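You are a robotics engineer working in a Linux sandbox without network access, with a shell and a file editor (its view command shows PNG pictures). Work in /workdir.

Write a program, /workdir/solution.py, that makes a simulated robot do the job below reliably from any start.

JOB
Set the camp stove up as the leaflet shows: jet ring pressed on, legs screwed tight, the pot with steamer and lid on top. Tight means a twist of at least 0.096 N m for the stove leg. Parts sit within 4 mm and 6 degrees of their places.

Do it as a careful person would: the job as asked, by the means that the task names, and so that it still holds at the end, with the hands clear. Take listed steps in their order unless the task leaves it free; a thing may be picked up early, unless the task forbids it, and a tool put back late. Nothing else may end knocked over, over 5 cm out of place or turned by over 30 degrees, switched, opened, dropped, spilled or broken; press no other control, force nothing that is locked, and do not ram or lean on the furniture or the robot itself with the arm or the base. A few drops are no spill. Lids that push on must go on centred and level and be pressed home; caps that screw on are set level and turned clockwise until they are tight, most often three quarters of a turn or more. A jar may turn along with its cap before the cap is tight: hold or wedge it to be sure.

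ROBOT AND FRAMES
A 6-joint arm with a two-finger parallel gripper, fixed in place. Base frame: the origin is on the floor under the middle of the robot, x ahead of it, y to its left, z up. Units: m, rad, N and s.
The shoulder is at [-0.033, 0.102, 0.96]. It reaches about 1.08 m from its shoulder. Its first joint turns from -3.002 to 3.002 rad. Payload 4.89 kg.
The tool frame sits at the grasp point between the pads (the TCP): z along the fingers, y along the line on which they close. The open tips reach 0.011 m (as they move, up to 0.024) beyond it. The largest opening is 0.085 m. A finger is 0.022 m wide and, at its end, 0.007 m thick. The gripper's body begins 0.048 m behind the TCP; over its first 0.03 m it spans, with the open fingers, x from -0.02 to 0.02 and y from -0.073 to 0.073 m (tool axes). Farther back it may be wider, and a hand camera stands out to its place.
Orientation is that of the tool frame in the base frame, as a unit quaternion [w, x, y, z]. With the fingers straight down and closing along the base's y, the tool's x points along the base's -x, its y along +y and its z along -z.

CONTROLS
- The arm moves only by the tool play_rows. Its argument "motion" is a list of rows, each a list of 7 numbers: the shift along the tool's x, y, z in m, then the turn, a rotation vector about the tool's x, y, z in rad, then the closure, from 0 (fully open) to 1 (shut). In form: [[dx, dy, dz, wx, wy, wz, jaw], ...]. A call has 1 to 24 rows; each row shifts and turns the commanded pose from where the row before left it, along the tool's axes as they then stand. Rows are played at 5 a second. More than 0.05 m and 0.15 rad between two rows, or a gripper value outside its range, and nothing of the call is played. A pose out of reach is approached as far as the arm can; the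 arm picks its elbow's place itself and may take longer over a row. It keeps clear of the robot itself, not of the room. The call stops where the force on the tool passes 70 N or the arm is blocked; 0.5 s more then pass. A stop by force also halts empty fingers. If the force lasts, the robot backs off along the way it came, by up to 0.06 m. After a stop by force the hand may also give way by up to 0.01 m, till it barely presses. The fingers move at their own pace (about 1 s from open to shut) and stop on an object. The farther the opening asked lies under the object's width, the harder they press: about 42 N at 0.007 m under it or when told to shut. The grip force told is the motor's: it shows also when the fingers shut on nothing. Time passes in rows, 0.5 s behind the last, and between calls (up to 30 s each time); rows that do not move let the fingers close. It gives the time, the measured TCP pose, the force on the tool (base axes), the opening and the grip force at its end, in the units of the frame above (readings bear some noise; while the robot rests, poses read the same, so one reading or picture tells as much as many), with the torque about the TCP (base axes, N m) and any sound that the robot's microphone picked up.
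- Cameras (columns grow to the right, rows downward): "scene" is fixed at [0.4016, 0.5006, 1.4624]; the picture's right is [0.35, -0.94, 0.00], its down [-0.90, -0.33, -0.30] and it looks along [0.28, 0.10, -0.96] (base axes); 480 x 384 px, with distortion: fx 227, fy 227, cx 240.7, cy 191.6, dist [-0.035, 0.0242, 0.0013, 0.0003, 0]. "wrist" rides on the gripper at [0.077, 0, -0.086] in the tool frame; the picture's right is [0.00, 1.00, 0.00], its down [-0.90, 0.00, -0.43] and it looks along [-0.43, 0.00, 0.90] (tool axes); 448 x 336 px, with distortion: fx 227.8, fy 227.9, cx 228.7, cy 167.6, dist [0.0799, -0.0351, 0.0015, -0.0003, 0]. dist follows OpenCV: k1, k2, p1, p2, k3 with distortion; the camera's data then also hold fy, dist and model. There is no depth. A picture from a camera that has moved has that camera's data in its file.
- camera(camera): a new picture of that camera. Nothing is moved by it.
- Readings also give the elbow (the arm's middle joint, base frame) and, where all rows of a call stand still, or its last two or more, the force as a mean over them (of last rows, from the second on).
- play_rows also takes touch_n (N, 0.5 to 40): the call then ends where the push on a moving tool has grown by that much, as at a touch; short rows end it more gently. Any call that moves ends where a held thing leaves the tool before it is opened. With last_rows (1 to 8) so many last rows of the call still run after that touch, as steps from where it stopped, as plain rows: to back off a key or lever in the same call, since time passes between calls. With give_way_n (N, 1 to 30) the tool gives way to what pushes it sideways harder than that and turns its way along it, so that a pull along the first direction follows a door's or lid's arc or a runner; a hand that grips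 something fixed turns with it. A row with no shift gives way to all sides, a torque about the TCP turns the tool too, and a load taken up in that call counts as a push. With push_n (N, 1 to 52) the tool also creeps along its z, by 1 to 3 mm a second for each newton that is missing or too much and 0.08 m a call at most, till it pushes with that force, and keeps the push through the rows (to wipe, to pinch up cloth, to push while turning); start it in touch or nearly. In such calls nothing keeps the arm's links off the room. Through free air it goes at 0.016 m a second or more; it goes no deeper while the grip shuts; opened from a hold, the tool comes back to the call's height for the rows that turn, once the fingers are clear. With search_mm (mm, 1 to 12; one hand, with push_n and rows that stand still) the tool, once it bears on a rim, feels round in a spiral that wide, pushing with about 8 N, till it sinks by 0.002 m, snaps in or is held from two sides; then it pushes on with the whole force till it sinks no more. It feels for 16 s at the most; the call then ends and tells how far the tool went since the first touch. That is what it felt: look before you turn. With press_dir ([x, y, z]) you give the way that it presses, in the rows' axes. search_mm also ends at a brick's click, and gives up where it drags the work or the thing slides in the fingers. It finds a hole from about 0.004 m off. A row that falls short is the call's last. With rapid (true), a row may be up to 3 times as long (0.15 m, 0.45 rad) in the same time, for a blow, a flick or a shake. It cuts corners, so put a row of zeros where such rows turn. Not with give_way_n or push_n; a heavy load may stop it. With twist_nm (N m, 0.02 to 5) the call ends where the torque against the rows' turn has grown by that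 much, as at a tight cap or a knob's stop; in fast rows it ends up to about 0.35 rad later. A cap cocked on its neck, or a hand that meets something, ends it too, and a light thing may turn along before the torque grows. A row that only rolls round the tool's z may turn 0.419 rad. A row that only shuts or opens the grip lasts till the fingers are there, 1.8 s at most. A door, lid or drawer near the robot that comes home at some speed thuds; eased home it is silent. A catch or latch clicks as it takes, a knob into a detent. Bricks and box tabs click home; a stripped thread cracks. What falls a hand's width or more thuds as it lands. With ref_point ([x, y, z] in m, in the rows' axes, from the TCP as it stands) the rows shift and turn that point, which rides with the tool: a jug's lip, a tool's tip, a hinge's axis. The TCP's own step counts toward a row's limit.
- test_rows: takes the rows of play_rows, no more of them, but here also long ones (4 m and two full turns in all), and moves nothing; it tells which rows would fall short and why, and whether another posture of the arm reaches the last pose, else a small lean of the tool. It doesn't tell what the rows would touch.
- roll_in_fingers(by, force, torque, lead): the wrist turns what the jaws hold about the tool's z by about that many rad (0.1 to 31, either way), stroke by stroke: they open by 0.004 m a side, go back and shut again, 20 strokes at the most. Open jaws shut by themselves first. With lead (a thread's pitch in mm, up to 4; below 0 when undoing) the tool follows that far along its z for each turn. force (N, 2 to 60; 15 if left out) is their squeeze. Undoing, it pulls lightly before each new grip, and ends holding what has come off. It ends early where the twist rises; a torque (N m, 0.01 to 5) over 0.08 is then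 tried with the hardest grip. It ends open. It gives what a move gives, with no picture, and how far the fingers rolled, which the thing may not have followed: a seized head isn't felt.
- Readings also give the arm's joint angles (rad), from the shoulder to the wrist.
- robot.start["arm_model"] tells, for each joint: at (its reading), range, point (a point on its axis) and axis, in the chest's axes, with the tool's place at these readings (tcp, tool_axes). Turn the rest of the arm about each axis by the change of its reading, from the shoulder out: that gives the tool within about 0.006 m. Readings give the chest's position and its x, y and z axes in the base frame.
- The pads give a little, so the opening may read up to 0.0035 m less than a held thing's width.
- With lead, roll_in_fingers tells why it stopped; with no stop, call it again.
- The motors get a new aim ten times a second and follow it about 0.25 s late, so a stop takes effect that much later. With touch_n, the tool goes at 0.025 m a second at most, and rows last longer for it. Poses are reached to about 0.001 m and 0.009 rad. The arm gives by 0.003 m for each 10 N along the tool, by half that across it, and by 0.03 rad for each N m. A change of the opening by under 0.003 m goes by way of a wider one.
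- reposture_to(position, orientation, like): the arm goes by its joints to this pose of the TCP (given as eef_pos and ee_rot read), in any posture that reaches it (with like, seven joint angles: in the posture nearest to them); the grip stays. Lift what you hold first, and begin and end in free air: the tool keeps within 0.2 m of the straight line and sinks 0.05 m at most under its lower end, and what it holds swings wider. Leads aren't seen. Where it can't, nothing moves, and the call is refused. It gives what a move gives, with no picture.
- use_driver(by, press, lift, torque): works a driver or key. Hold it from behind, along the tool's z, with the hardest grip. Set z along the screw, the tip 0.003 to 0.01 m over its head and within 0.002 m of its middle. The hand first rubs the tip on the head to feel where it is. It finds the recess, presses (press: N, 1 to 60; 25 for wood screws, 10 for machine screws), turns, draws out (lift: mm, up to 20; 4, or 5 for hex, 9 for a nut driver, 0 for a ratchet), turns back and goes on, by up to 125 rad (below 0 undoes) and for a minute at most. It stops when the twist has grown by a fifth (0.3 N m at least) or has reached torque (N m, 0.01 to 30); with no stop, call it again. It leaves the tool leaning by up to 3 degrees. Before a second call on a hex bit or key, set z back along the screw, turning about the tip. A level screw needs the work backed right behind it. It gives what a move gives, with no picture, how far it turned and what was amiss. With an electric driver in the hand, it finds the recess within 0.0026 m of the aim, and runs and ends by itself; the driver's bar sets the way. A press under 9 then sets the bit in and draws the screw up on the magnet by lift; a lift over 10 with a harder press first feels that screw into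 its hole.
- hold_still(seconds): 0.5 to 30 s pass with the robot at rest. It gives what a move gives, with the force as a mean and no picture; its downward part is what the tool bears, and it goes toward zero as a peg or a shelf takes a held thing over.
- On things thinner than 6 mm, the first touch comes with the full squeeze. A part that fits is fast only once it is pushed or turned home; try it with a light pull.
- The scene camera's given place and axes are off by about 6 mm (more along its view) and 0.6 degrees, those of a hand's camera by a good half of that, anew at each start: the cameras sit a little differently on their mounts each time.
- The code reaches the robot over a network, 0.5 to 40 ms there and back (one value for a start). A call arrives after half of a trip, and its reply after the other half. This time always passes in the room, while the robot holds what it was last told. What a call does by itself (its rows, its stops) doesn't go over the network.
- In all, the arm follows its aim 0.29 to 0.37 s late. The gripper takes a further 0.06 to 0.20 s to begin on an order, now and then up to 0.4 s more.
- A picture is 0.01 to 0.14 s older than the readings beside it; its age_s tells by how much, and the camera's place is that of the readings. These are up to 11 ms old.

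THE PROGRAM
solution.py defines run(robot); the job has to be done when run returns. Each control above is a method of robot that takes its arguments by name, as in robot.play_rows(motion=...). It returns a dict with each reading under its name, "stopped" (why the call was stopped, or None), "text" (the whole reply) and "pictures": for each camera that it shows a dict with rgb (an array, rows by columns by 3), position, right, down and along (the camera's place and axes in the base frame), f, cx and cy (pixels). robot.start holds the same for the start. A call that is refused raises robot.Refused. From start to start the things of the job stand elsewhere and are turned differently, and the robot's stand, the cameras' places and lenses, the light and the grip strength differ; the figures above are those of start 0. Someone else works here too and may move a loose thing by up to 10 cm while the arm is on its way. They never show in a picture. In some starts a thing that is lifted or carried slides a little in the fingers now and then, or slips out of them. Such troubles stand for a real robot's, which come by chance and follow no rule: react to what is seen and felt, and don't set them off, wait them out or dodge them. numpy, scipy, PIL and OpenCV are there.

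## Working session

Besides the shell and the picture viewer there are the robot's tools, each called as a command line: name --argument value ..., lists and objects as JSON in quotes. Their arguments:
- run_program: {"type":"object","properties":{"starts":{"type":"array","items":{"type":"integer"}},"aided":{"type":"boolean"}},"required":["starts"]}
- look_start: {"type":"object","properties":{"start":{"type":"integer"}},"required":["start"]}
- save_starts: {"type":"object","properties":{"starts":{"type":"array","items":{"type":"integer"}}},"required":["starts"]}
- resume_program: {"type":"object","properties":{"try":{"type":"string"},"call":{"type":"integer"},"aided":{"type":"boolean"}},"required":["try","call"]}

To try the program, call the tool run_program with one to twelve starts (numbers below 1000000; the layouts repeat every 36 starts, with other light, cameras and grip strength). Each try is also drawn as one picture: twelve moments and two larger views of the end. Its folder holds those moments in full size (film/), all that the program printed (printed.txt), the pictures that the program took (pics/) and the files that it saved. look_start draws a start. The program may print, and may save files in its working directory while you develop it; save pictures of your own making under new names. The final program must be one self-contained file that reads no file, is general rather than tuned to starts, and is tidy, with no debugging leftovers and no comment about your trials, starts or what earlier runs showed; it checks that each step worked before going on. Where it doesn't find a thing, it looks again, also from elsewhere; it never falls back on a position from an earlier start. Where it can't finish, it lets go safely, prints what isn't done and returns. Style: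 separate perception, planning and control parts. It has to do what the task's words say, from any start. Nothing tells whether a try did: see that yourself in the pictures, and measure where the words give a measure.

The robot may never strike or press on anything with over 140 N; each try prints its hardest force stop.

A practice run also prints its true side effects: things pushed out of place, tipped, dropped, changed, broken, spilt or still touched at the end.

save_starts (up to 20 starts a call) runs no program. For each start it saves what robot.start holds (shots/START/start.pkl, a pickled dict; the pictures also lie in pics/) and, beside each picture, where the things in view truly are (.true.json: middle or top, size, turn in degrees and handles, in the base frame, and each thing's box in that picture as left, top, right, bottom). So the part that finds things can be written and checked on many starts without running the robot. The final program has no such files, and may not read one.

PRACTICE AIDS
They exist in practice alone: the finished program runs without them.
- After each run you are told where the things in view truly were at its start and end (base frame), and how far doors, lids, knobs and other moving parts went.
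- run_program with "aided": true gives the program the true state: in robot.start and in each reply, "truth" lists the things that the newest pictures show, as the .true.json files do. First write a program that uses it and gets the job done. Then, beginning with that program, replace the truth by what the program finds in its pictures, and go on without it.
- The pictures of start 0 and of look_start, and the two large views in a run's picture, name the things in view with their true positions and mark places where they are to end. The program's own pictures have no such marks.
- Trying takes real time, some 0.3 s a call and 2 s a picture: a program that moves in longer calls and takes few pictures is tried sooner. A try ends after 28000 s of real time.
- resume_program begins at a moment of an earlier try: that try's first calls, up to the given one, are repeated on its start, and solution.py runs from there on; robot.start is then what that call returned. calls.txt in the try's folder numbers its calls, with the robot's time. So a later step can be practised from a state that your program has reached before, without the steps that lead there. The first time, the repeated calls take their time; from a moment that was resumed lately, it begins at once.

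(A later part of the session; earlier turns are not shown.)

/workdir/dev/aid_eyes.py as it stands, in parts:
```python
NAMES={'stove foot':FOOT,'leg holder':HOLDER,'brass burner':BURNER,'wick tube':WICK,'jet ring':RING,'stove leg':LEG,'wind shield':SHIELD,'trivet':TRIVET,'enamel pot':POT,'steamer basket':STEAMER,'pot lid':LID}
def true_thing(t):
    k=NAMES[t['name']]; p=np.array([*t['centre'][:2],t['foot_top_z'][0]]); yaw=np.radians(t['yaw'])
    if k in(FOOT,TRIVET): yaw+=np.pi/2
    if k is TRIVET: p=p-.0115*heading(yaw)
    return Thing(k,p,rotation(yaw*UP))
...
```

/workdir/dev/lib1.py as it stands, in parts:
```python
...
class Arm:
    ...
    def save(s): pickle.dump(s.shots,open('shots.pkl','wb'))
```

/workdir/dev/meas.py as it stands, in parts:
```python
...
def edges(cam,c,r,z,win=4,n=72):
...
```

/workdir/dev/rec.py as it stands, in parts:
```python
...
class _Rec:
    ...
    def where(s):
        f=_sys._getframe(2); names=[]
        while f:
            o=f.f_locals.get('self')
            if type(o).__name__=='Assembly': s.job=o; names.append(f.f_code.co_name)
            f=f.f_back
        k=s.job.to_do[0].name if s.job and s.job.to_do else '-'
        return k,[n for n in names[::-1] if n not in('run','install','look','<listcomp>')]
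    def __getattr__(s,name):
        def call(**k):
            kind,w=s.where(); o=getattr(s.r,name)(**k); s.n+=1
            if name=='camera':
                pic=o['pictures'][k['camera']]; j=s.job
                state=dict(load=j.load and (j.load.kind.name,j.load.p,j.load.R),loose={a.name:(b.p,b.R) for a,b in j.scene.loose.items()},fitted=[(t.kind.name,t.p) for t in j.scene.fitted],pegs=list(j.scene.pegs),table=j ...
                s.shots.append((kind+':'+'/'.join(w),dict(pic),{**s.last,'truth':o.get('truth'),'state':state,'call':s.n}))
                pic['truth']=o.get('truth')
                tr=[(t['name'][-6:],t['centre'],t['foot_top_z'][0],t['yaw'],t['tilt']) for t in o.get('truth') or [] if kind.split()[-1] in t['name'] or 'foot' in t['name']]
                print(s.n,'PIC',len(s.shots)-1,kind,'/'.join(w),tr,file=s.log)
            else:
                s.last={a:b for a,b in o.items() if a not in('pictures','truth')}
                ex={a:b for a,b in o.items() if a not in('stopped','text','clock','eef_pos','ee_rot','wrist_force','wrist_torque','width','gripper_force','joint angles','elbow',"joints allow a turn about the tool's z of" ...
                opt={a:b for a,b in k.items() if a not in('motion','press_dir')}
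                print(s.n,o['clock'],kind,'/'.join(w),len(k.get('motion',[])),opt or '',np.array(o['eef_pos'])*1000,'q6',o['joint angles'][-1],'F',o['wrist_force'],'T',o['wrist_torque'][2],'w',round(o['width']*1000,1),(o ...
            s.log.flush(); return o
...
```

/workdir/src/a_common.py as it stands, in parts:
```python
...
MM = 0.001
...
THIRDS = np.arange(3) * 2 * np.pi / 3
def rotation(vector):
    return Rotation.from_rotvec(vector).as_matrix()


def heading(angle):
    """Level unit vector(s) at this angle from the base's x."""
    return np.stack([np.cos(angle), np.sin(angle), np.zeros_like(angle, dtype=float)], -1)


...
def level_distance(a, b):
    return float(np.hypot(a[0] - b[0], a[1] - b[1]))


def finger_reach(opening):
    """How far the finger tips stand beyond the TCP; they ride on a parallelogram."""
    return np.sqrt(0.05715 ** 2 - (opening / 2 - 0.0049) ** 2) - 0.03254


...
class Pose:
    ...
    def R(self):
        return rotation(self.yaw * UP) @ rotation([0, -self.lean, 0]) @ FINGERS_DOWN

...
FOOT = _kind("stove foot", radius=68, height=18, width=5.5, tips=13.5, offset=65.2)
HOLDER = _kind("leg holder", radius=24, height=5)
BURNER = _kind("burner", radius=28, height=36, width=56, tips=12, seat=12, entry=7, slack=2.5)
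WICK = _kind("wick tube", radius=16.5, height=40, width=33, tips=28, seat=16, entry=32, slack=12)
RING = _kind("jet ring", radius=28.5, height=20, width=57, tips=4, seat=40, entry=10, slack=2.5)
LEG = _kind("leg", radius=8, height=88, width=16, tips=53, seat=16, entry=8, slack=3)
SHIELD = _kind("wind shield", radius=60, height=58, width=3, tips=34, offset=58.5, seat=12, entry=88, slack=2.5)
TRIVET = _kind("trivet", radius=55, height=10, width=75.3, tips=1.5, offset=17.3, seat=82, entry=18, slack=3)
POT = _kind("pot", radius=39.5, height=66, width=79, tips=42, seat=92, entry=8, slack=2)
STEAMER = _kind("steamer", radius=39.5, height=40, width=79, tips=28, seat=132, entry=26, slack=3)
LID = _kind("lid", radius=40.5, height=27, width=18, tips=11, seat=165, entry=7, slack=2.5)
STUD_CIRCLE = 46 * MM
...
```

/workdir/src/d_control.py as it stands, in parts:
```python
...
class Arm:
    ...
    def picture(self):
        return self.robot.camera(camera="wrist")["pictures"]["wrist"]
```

View /workdir/v/a.png

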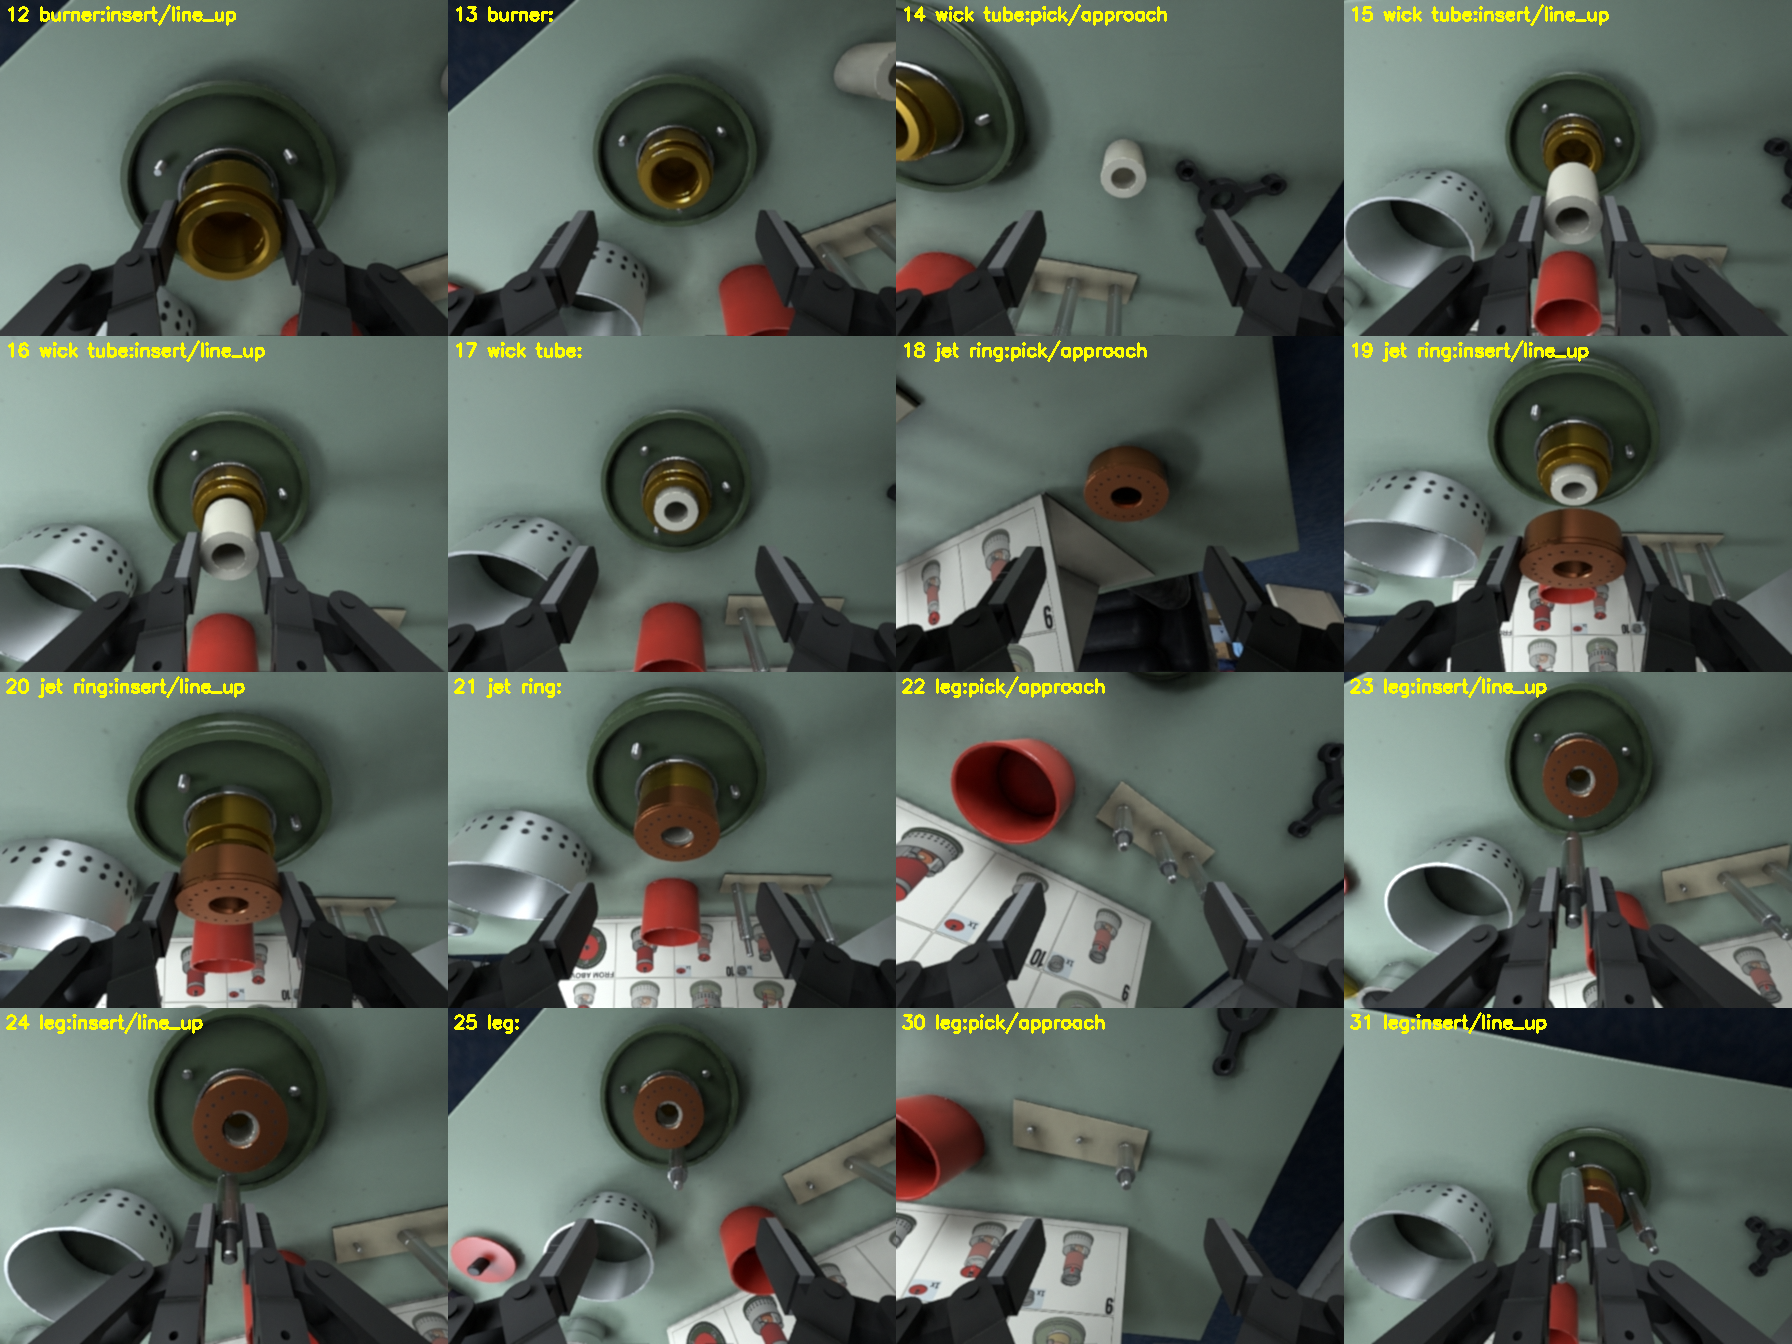

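View /workdir/v/b.png

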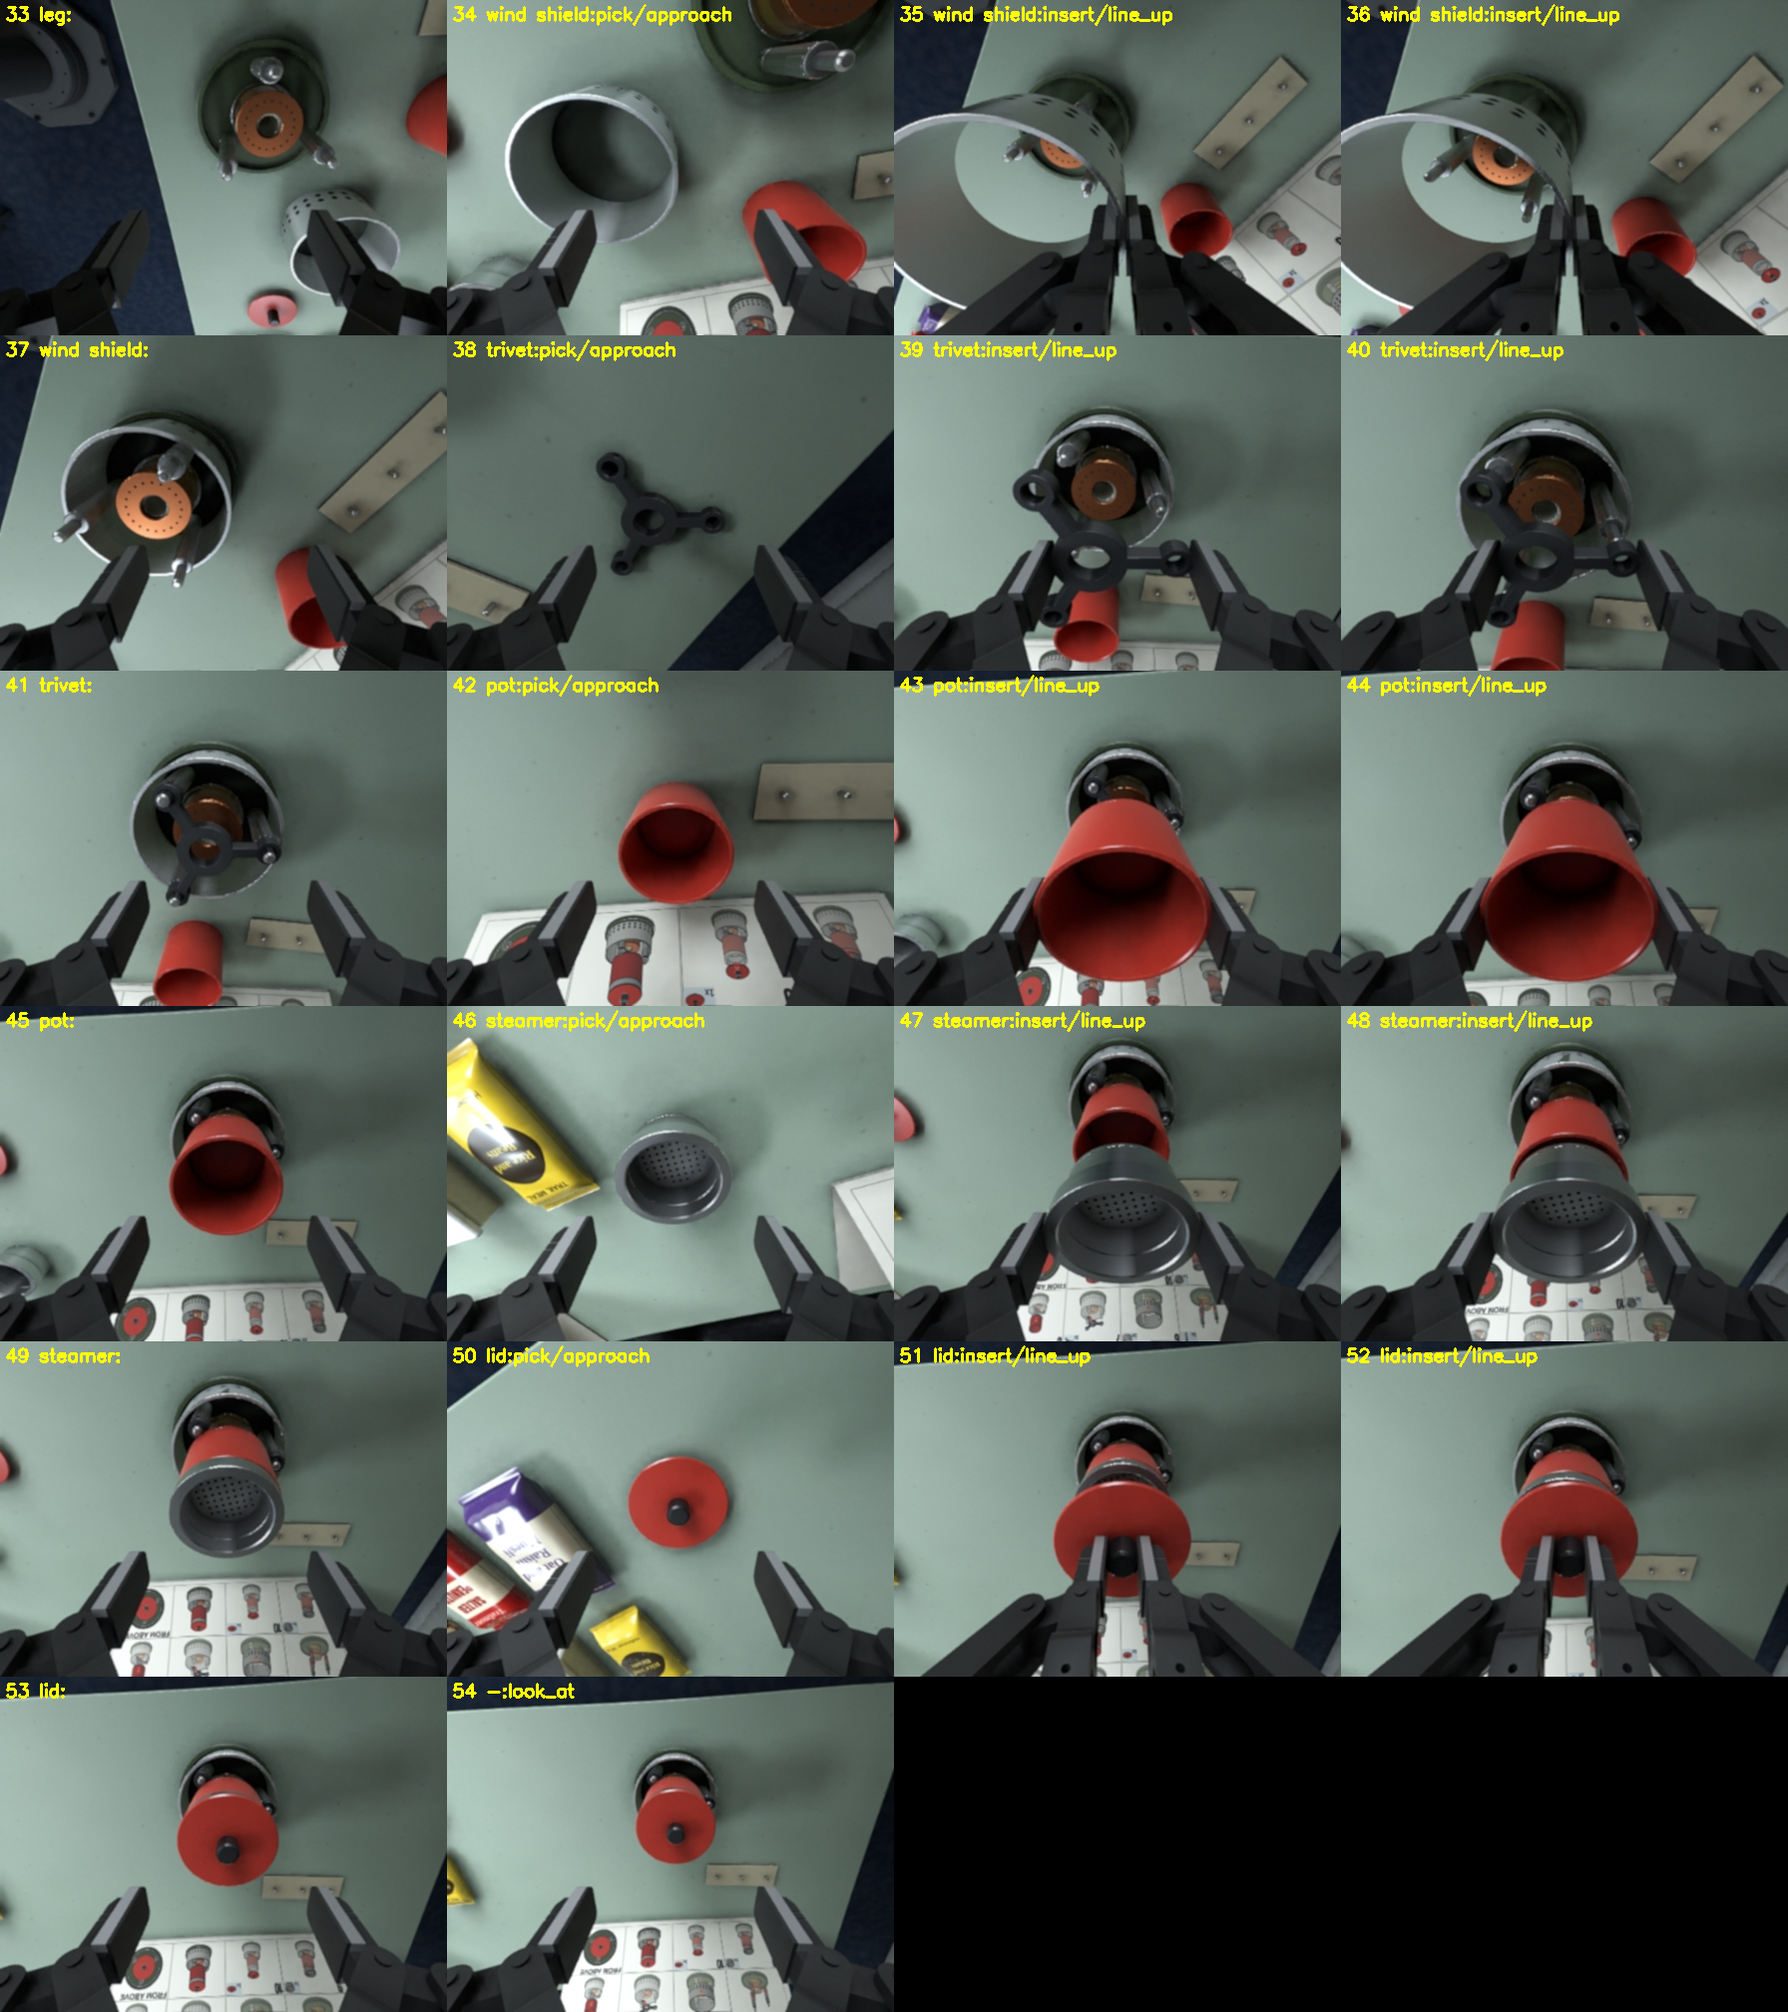

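```bash
cd /workdir; cat > src/b1_vision.py <<'E'
# ======================================================================================
# Perception: pictures, the parts' outlines, and fitting the one to the other
# ======================================================================================

@dataclass(frozen=True)
class Shape:
    """How a part looks, in mm and in its own frame."""
    tubes: tuple = ()   # (x, y, inner radius, outer radius, bottom, top): solids that hide things
    rims: tuple = ()    # (x, y, radius, height): circles that show as edges
    sides: tuple = ()   # (x, y, radius, bottom, top): cylinders whose flanks show as edges
    lines: tuple = ()   # (from, to): straight edges


def _at_studs(*rows):
    return tuple((*(STUD_CIRCLE / MM * heading(angle))[:2], *row) for angle in THIRDS for row in rows)


def _on_axis(*rows):
    return tuple((0, 0, *row) for row in rows)


def _rectangle(*corners):
    return tuple(zip(corners, corners[1:] + corners[:1]))


SHAPES = {
    FOOT: Shape(tubes=_on_axis((0, 68, 0, 12), (62.5, 68, 12, 17), (29.3, 32.8, 12, 18)),
                rims=_on_axis((68, 0), (68, 17), (62.5, 17), (29.3, 18), (32.8, 18))),
    HOLDER: Shape(lines=_rectangle((68, 24, 5), (-68, 24, 5), (-68, -24, 5), (68, -24, 5))),
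    BURNER: Shape(tubes=_on_axis((17.5, 28, 0, 28), (17.5, 24.5, 28, 36), (0, 28, 0, 4)),
                  rims=_on_axis((28, 0), (28, 28), (24.5, 36), (17.5, 36)), sides=_on_axis((28, 0, 28))),
    WICK: Shape(tubes=_on_axis((9, 16.5, 0, 40)), rims=_on_axis((16.5, 0), (16.5, 40), (9, 40)),
                sides=_on_axis((16.5, 0, 40))),
    RING: Shape(tubes=_on_axis((10.8, 28.5, 0, 20)), rims=_on_axis((28.5, 0), (28.5, 20), (10.8, 20)),
                sides=_on_axis((28.5, 0, 20))),
    LEG: Shape(tubes=_on_axis((0, 8, 0, 70), (0, 4, 70, 88)), rims=_on_axis((8, 0), (8, 70), (4, 88)),
               sides=_on_axis((8, 0, 70), (4, 70, 88))),
    SHIELD: Shape(tubes=_on_axis((57, 60, 0, 58)), rims=_on_axis((60, 0), (57, 0), (60, 58), (57, 58)),
                  sides=_on_axis((60, 0, 58))),
    TRIVET: Shape(tubes=_on_axis((11, 20.3, 0, 10)) + _at_studs((5, 9, 0, 10)),
                  rims=_on_axis((11, 10), (20.3, 10), (11, 0), (20.3, 0)) + _at_studs((9, 10), (5, 10), (9, 0))),
    POT: Shape(tubes=_on_axis((36.5, 39.5, 0, 66), (0, 39.5, 0, 3)), rims=_on_axis((39.5, 0), (39.5, 66), (36.5, 66)),
               sides=_on_axis((39.5, 0, 66))),
    STEAMER: Shape(tubes=_on_axis((31, 34, 0, 26), (34, 39.5, 26, 40), (0, 34, 0, 3)),
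                   rims=_on_axis((34, 0), (39.5, 26), (39.5, 40), (35, 40)), sides=_on_axis((39.5, 26, 40))),
    LID: Shape(tubes=_on_axis((0, 40.5, 6, 8.5), (0, 9, 8.5, 27)), rims=_on_axis((40.5, 8.5), (9, 8.5), (9, 27)),
               sides=_on_axis((9, 8.5, 27))),
}


def outline(thing, eye, spacing):
    """Points along a thing's edges as they show from the eye, and the edges' directions, in its own frame."""
    shape, step = SHAPES[thing.kind], spacing / MM
    eye = thing.R.T @ (eye - thing.p) / MM
    lines, points, directions = list(shape.lines), [], []
    for x, y, radius, z in shape.rims:
        angles = np.linspace(0, 2 * np.pi, max(10, int(2 * np.pi * radius / step)), endpoint=False)
        points.append([x, y, z] + radius * heading(angles))
        directions.append(heading(angles + np.pi / 2))
    for x, y, radius, bottom, top in shape.sides:
        distance = level_distance(eye, (x, y))
        if distance > 1.5 * radius:
            for flank in np.arctan2(eye[1] - y, eye[0] - x) + np.array([-1, 1]) * np.arccos(radius / distance):
                lines.append([[x, y, z] + radius * heading(flank) for z in (bottom, top)])
    for start, end in np.array(lines, float).reshape(-1, 2, 3):
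        length = np.linalg.norm(end - start)
        count = max(2, int(length / step))
        points.append(start + np.outer((np.arange(count) + 0.5) / count, end - start))
        directions.append(np.tile((end - start) / length, (count, 1)))
    return np.vstack(points) * MM, np.vstack(directions)


def hidden(points, eye, thing, margin):
    """Which points the thing hides from the eye, if it were thicker by the margin."""
    covered, grow = np.zeros(len(points), bool), margin / MM
    start = (points - thing.p) @ thing.R / MM
    ray = thing.R.T @ (eye - thing.p) / MM - start
    rise = np.where(abs(ray[:, 2]) < 1e-6, 1e-6, ray[:, 2])
    for x, y, inner, outer, bottom, top in SHAPES[thing.kind].tubes:
        first, last = np.clip(np.sort([(z - start[:, 2]) / rise for z in (bottom - grow, top + grow)], axis=0), 0, 1)
        across = start[:, :2] - (x, y)
        nearest = np.clip(-(across * ray[:, :2]).sum(1) / ((ray[:, :2] ** 2).sum(1) + 1e-9), first, last)
        least, *ends = (np.linalg.norm(across + share[:, None] * ray[:, :2], axis=1) for share in (nearest, first, last))
        covered |= (last > first) & (least < outer + grow) & ((np.maximum(*ends) > inner - grow) | (inner == 0))
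    return covered


def finger_solids(opening):
    """Corner points (tool frame) of convex solids that together cover the gripper."""
    pad, tip = opening / 2 / MM, finger_reach(opening) / MM
    finger = [[(11, pad, tip), (11, pad + 8, tip), (11, pad, tip - 40), (11, pad + 13, tip - 40)],
              [(14, pad, tip - 38), (14, pad + 22, tip - 30), (14, pad + 30, tip - 55), (14, pad, tip - 55)],
              [(20, pad - 2, tip - 42), (20, pad + 14, tip - 42), (20, 24, -72), (20, 5, -72)],
              [(14, pad + 16, tip - 36), (14, pad + 30, tip - 46), (14, 75, -72), (14, 45, -72)]]
    solids = [[(sx * x, side * y, z) for x, y, z in solid for sx in (-1, 1)] for solid in finger for side in (-1, 1)]
    return [np.array(solid) * MM for solid in solids]


class View:
    """A picture from the hand camera. `mount` is the correction of the camera's place, shared by all views."""

    DIRECTIONS = 8

    def __init__(self, picture, tool_p, tool_R, opening, mount):
        self.rgb, self.tool_p, self.tool_R, self.mount = picture["rgb"], tool_p, tool_R, mount
        self.height, self.width = self.rgb.shape[:2]
        self._p = np.array(picture["position"], float)
        self._R = Rotation.from_matrix(np.array([picture[axis] for axis in ("right", "down", "along")]).T).as_matrix()
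        self._focal = np.array([picture["f"], picture.get("fy", picture["f"])])
        self._centre = np.array([picture["cx"], picture["cy"]])
        self._distortion = picture.get("dist", [0.0] * 5)
        self.tone = cv2.GaussianBlur(np.log(self.rgb.astype(np.float32) + 40), (0, 0), 0.7)
        self.edges = self._edge_maps()
        self.clear = self._clear_of_fingers(opening)

    @property
    def eye(self):
        return self._p + self._R @ self.mount[:3]

    def project(self, points):
        local = (points - self.eye) @ (self._R @ rotation(self.mount[3:]))
        depth = np.maximum(local[..., 2], 0.01)
        x, y = local[..., 0] / depth, local[..., 1] / depth
        k1, k2, p1, p2, k3 = self._distortion
        r2 = np.minimum(x * x + y * y, 2.0)
        scale = 1 + r2 * (k1 + r2 * (k2 + r2 * k3))
        return self._centre + self._focal * np.stack([x * scale + 2 * p1 * x * y + p2 * (r2 + 2 * x * x),
                                                      y * scale + 2 * p2 * x * y + p1 * (r2 + 2 * y * y)], -1)

    def pixels(self, points):
        """The rows and columns at which points show; those outside fall on the frame, which is never clear."""
        place = np.clip(np.rint(self.project(points)), 0, (self.width - 1, self.height - 1)).astype(int)
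        return place[..., 1], place[..., 0]

    def normals(self, points, directions):
        along = self.project(points + 0.2 * MM * directions) - self.project(points)
        return along[..., ::-1] * (-1, 1) / (np.linalg.norm(along, axis=-1, keepdims=True) + 1e-9)

    def _edge_maps(self):
        """For each direction across an edge, how clearly each pixel lies on such an edge (0 to 1)."""
        dx, dy = (cv2.Sobel(self.tone, cv2.CV_32F, *order, scale=1 / 8) for order in ((1, 0), (0, 1)))
        slopes = np.stack([np.linalg.norm(dx * np.cos(angle) + dy * np.sin(angle), axis=2)
                           for angle in np.arange(self.DIRECTIONS) * np.pi / self.DIRECTIONS], -1).astype(np.float32)
        steepest = cv2.dilate(slopes.max(2), np.ones((5, 5)))[..., None]
        return np.maximum(slopes - np.roll(slopes, self.DIRECTIONS // 2, 2), 0) / (steepest + 0.025)

    def _clear_of_fingers(self, opening):
        clear = np.zeros((self.height, self.width), np.uint8)
        clear[3:-16, 3:-3] = 1
        for solid in finger_solids(opening):
            corners = np.rint(self.project(self.tool_p + solid @ self.tool_R.T)).astype(np.int32)
            cv2.fillConvexPoly(clear, cv2.convexHull(corners), 0)
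        return cv2.erode(clear, np.ones((7, 7))).astype(bool)

    def visible_outline(self, thing, others=(), spacing=2 * MM):
        """The part of a thing's outline that shows here, in its own frame."""
        points, directions = outline(thing, self.eye, spacing)
        placed = thing.p + points @ thing.R.T
        shows = self.clear[self.pixels(placed)] & ~hidden(placed, self.eye, thing, -0.3 * MM)
        for other in others:
            if other is not thing and shows.any():
                shows[shows] = ~hidden(placed[shows], self.eye, other, 0.7 * MM)
        return points[shows], directions[shows]

    def edge_evidence(self, points, directions):
        normals = self.normals(points, directions)
        bins = np.rint(np.arctan2(normals[..., 1], normals[..., 0]) * self.DIRECTIONS / np.pi).astype(int)
        return self.edges[(*self.pixels(points), bins % self.DIRECTIONS)]

    def nearest_edges(self, points, directions, reach):
        """For each outline point: the pixel of the best edge within reach across it, the normal, and a weight."""
        centres, normals = self.project(points), self.normals(points, directions)
        steps = np.arange(-reach - 1, reach + 1.01, 0.5)
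        probes = (centres[:, None] + steps[:, None] * normals[:, None]).astype(np.float32)
        profile = cv2.remap(self.tone, probes[..., 0], probes[..., 1], cv2.INTER_CUBIC, borderMode=cv2.BORDER_REPLICATE)
        slope = np.linalg.norm(profile[:, 2:] - profile[:, :-2], axis=2)
        before, middle, after = slope[:, :-2], slope[:, 1:-1], slope[:, 2:]
        peaks = np.where((middle >= before) & (middle > after), middle, 0)
        offsets = steps[2:-2] + 0.25 * (before - after) / np.minimum(before - 2 * middle + after, -1e-6)
        best = np.arange(len(points)), (peaks * np.exp(-(steps[2:-2] / reach) ** 2)).argmax(1)
        weights = peaks[best] ** 2 / (peaks[best] ** 2 + 0.05 ** 2)
        return centres + np.clip(offsets[best], -reach, reach)[:, None] * normals, normals, weights


def fit(views, arrange, spread, others=(), reaches=(3.0, 2.0, 1.5)):
    """The small changes x for which the things arrange(x) best match the edges in the views.

    `spread` tells how large each change is likely to be, and `others` are things that may hide them.
    """
    spread = np.asarray(spread, float)
    x = np.zeros(len(spread))
    for reach in reaches:
        things, marks = arrange(x), []
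        for view in views:
            for index, thing in enumerate(things):
                points, directions = view.visible_outline(thing, [*things, *others])
                if len(points):
                    found = view.nearest_edges(thing.p + points @ thing.R.T, directions @ thing.R.T, reach)
                    marks.append((view, index, points, *found))
        if not marks:
            break

        def misses(changes):
            moved = arrange(changes)
            return np.concatenate([((view.project(moved[i].p + points @ moved[i].R.T) - edge) * normal).sum(1)
                                   for view, i, points, edge, normal, _ in marks])

        miss, trust = misses(x), 0.25 * np.concatenate([mark[-1] for mark in marks])
        slopes = np.stack([(misses(x + 0.01 * nudge) - miss) / 0.01 for nudge in np.diag(spread)], 1)
        step = np.zeros(len(x))
        for _ in range(6):
            weights = trust / (1 + ((miss + slopes @ step) / (0.3 * reach)) ** 2)
            step = -np.linalg.solve(slopes.T @ (weights[:, None] * slopes) + np.eye(len(x)),
                                    slopes.T @ (weights * miss) + x / spread)
        x = x + step * spread
    return x
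E
cat > dev/data.py <<'E'
import pickle,glob,os,sys,numpy as np,cv2
from PIL import Image
np.set_printoptions(suppress=True,precision=2,linewidth=200)
for f in sorted(glob.glob('/workdir/src/[ab]*.py')): exec(compile(open(f).read(),f,'exec'))
exec(open('/workdir/dev/aid_eyes.py').read().split('class TruthEyes')[0])
def load(d): return pickle.load(open(d+'/shots.pkl','rb'))
def tool(o):
    q=o['ee_rot']; return np.array(o['eef_pos']),Rotation.from_quat([*q[1:],q[0]]).as_matrix()
def mkview(s,mount): return View(s[1],*tool(s[2]),s[2]['width'],mount)
def truths(s): return [true_thing(t) for t in s[2]['truth'] or [] if t['name'] in NAMES and 'foot_top_z' in t]
def draw(v,things,sc=2,col=(255,255,0),im=None,others=()):
    if im is None:
        im=cv2.resize(v.rgb,None,fx=sc,fy=sc,interpolation=cv2.INTER_CUBIC)
        m=cv2.resize(v.clear.astype(np.uint8),None,fx=sc,fy=sc,interpolation=cv2.INTER_NEAREST); im[cv2.morphologyEx(m,cv2.MORPH_GRADIENT,np.ones((2,2)))>0]=(0,255,255)
    for t in things:
        p,d=v.visible_outline(t,[*things,*others],3*MM)
        for u in (v.project(t.p+p@t.R.T)+.5)*sc-.5: cv2.circle(im,(int(round(u[0]*8)),int(round(u[1]*8))),6,col,-1,cv2.LINE_AA,3)
    return im
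def mont(ims,nc,out):
    ims=list(ims)
    while len(ims)%nc: ims.append(ims[0]*0)
    Image.fromarray(np.vstack([np.hstack(ims[r:r+nc]) for r in range(0,len(ims),nc)])).save(out)
FULL=sorted(glob.glob('/workdir/runs/016*'))
ALL=sorted(glob.glob('/workdir/runs/014*'))+FULL
def truemount(d):
    return pickle.load(open('/workdir/dev/mounts.pkl','rb'))[os.path.basename(d)]
E
cat > dev/truemount.py <<'E'
exec(open('/workdir/dev/data.py').read())
import time
res={}
for d in (sorted(glob.glob(sys.argv[1])) if len(sys.argv)>1 else ALL):
    sh=load(d); mount=np.zeros(6); t0=time.time()
    vs=[mkview(s,mount) for s in sh[:10]]
    T={}
    for s in sh[:10]:
        for t in truths(s): T[(t.kind.name,round(t.p[0],3))]=t
    th=[t for t in T.values() if t.kind not in(LEG,)]; legs=[t for t in T.values() if t.kind is LEG]
    # coarse: translation of the camera
    pre=[(v,t.p+p@t.R.T,dd@t.R.T) for v in vs for t in th for p,dd in [v.visible_outline(t,th,6*MM)] if len(p)]
    pre=[(v,np.vstack([p for w,p,dd in pre if w is v]),np.vstack([dd for w,p,dd in pre if w is v])) for v in vs if any(w is v for w,_,_ in pre)]
    best=-1
    for a in np.arange(-12,13,2):
      for b in np.arange(-12,13,2):
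        for c in (-8,-4,0,4,8):
            mount[:3]=np.array([a,b,c])*MM; sc=sum(v.edge_evidence(p,dd).sum() for v,p,dd in pre)
            if sc>best: best=sc; m0=mount.copy()
    def arr(x):
        mount[:]=m0+x[:6]; return [replace(t,p=t.p+[*x[6+2*i:8+2*i],0]) for i,t in enumerate(th)]
    x=fit(vs,arr,[5*MM]*3+[.01]*3+[.3*MM]*(2*len(th)),legs,(4,3,2,2,1.5,1.5)); arr(x)
    res[os.path.basename(d)]=mount.copy()
    print(d[-9:],mount[:3]/MM,np.degrees(mount[3:]),'resid',np.abs(x[6:]).max()/MM,round(time.time()-t0))
old=pickle.load(open('/workdir/dev/mounts.pkl','rb')) if os.path.exists('/workdir/dev/mounts.pkl') else {}
pickle.dump({**old,**res},open('/workdir/dev/mounts.pkl','wb'))
E
python3 dev/truemount.py
```

```text
4_start36 [2.75 0.22 1.4 ] [-0.11 -0.14  0.28] resid 0.7208764225841428 7
4_start37 [1.79 2.4  2.03] [ 0.17  0.33 -0.17] resid 0.46554306350145225 5
4_start38 [ 0.82  5.88 -4.91] [0.03 0.28 0.08] resid 0.7994758095694764 5
4_start39 [-1.57 -3.32  0.14] [ 0.17 -0.07  0.11] resid 0.9387460855467462 5
4_start40 [ 2.89  1.44 -5.4 ] [-0.04  0.03 -0.32] resid 0.3530906398987432 5
4_start41 [ 1.66 -0.22 -5.99] [-0.24 -0.19  0.06] resid 0.6613749393664706 4
4_start42 [ 0.12 -0.87  4.46] [-0.24  0.04  0.6 ] resid 0.7866660637027661 5
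4_start43 [-3.01 -1.85 -1.75] [-0.22  0.04 -0.09] resid 0.5719903590184329 4
4_start44 [ 0.41  5.77 -4.19] [-0.41 -0.03 -0.08] resid 0.985977471778185 4
4_start45 [-2.32 -0.6  -5.49] [-0.12  0.1   0.15] resid 0.44280465652684736 4
4_start46 [ 0.94  0.12 -0.65] [-0.18 -0.05 -0.29] resid 0.38961571663902494 4
4_start47 [ 0.05  2.73 -3.31] [ 0.07  0.08 -0.01] resid 0.7365242466548421 6
_start100 [-2.1   4.68 -0.32] [0.31 0.17 0.08] resid 0.43711319137434834 5
_start103 [ -2.87   0.87 -12.1 ] [ 0.05  0.45 -0.1 ] resid 0.5315920687606814 9
_start106 [-0.9   2.61  0.46] [-0.04 -0.01  0.16] resid 0.4364956466045497 7
6_start72 [ 2.42 -1.22 -7.32] [ 0.09 -0.12 -0.17] resid 0.7218082805349152 5
6_start75 [-0.26  2.69  1.65] [ 0.24 -0.12 -0.2 ] resid 0.5252465781319967 4
6_start84 [-1.02  2.79 -3.5 ] [-0.46 -0.03 -0.17] resid 0.634045535687036 6
6_start85 [ 2.29  2.42 -4.18] [-0.21  0.05 -0.21] resid 0.4075970657329788 5
6_start86 [ 0.31 -1.81 -3.06] [-0.22  0.03  0.13] resid 0.6303860737754612 6
6_start87 [-1.85 -2.81  6.23] [ 0.18  0.05 -0.26] resid 0.5507031867813226 5
6_start93 [ 1.73 -0.76 -6.92] [ 0.24  0.   -0.04] resid 0.6266353795829337 5
6_start94 [ 1.11 -0.48 -4.39] [-0.44 -0.25  0.17] resid 0.48687931626626085 5
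6_start97 [ 1.03  2.1  -8.07] [ 0.12 -0.19 -0.02] resid 0.5838248280498227 5
```

```bash
cd /workdir; cat > dev/over.py <<'E'
exec(open('/workdir/dev/data.py').read())
d=sys.argv[1]; sh=load(d); m=truemount(d)
mont([draw(mkview(sh[int(i)],m),truths(sh[int(i)])) for i in sys.argv[2:]],2,'v/a.png')
E
python3 dev/over.py runs/016_start93 7 12 24 36 40 48
```

```text
(no output)
```

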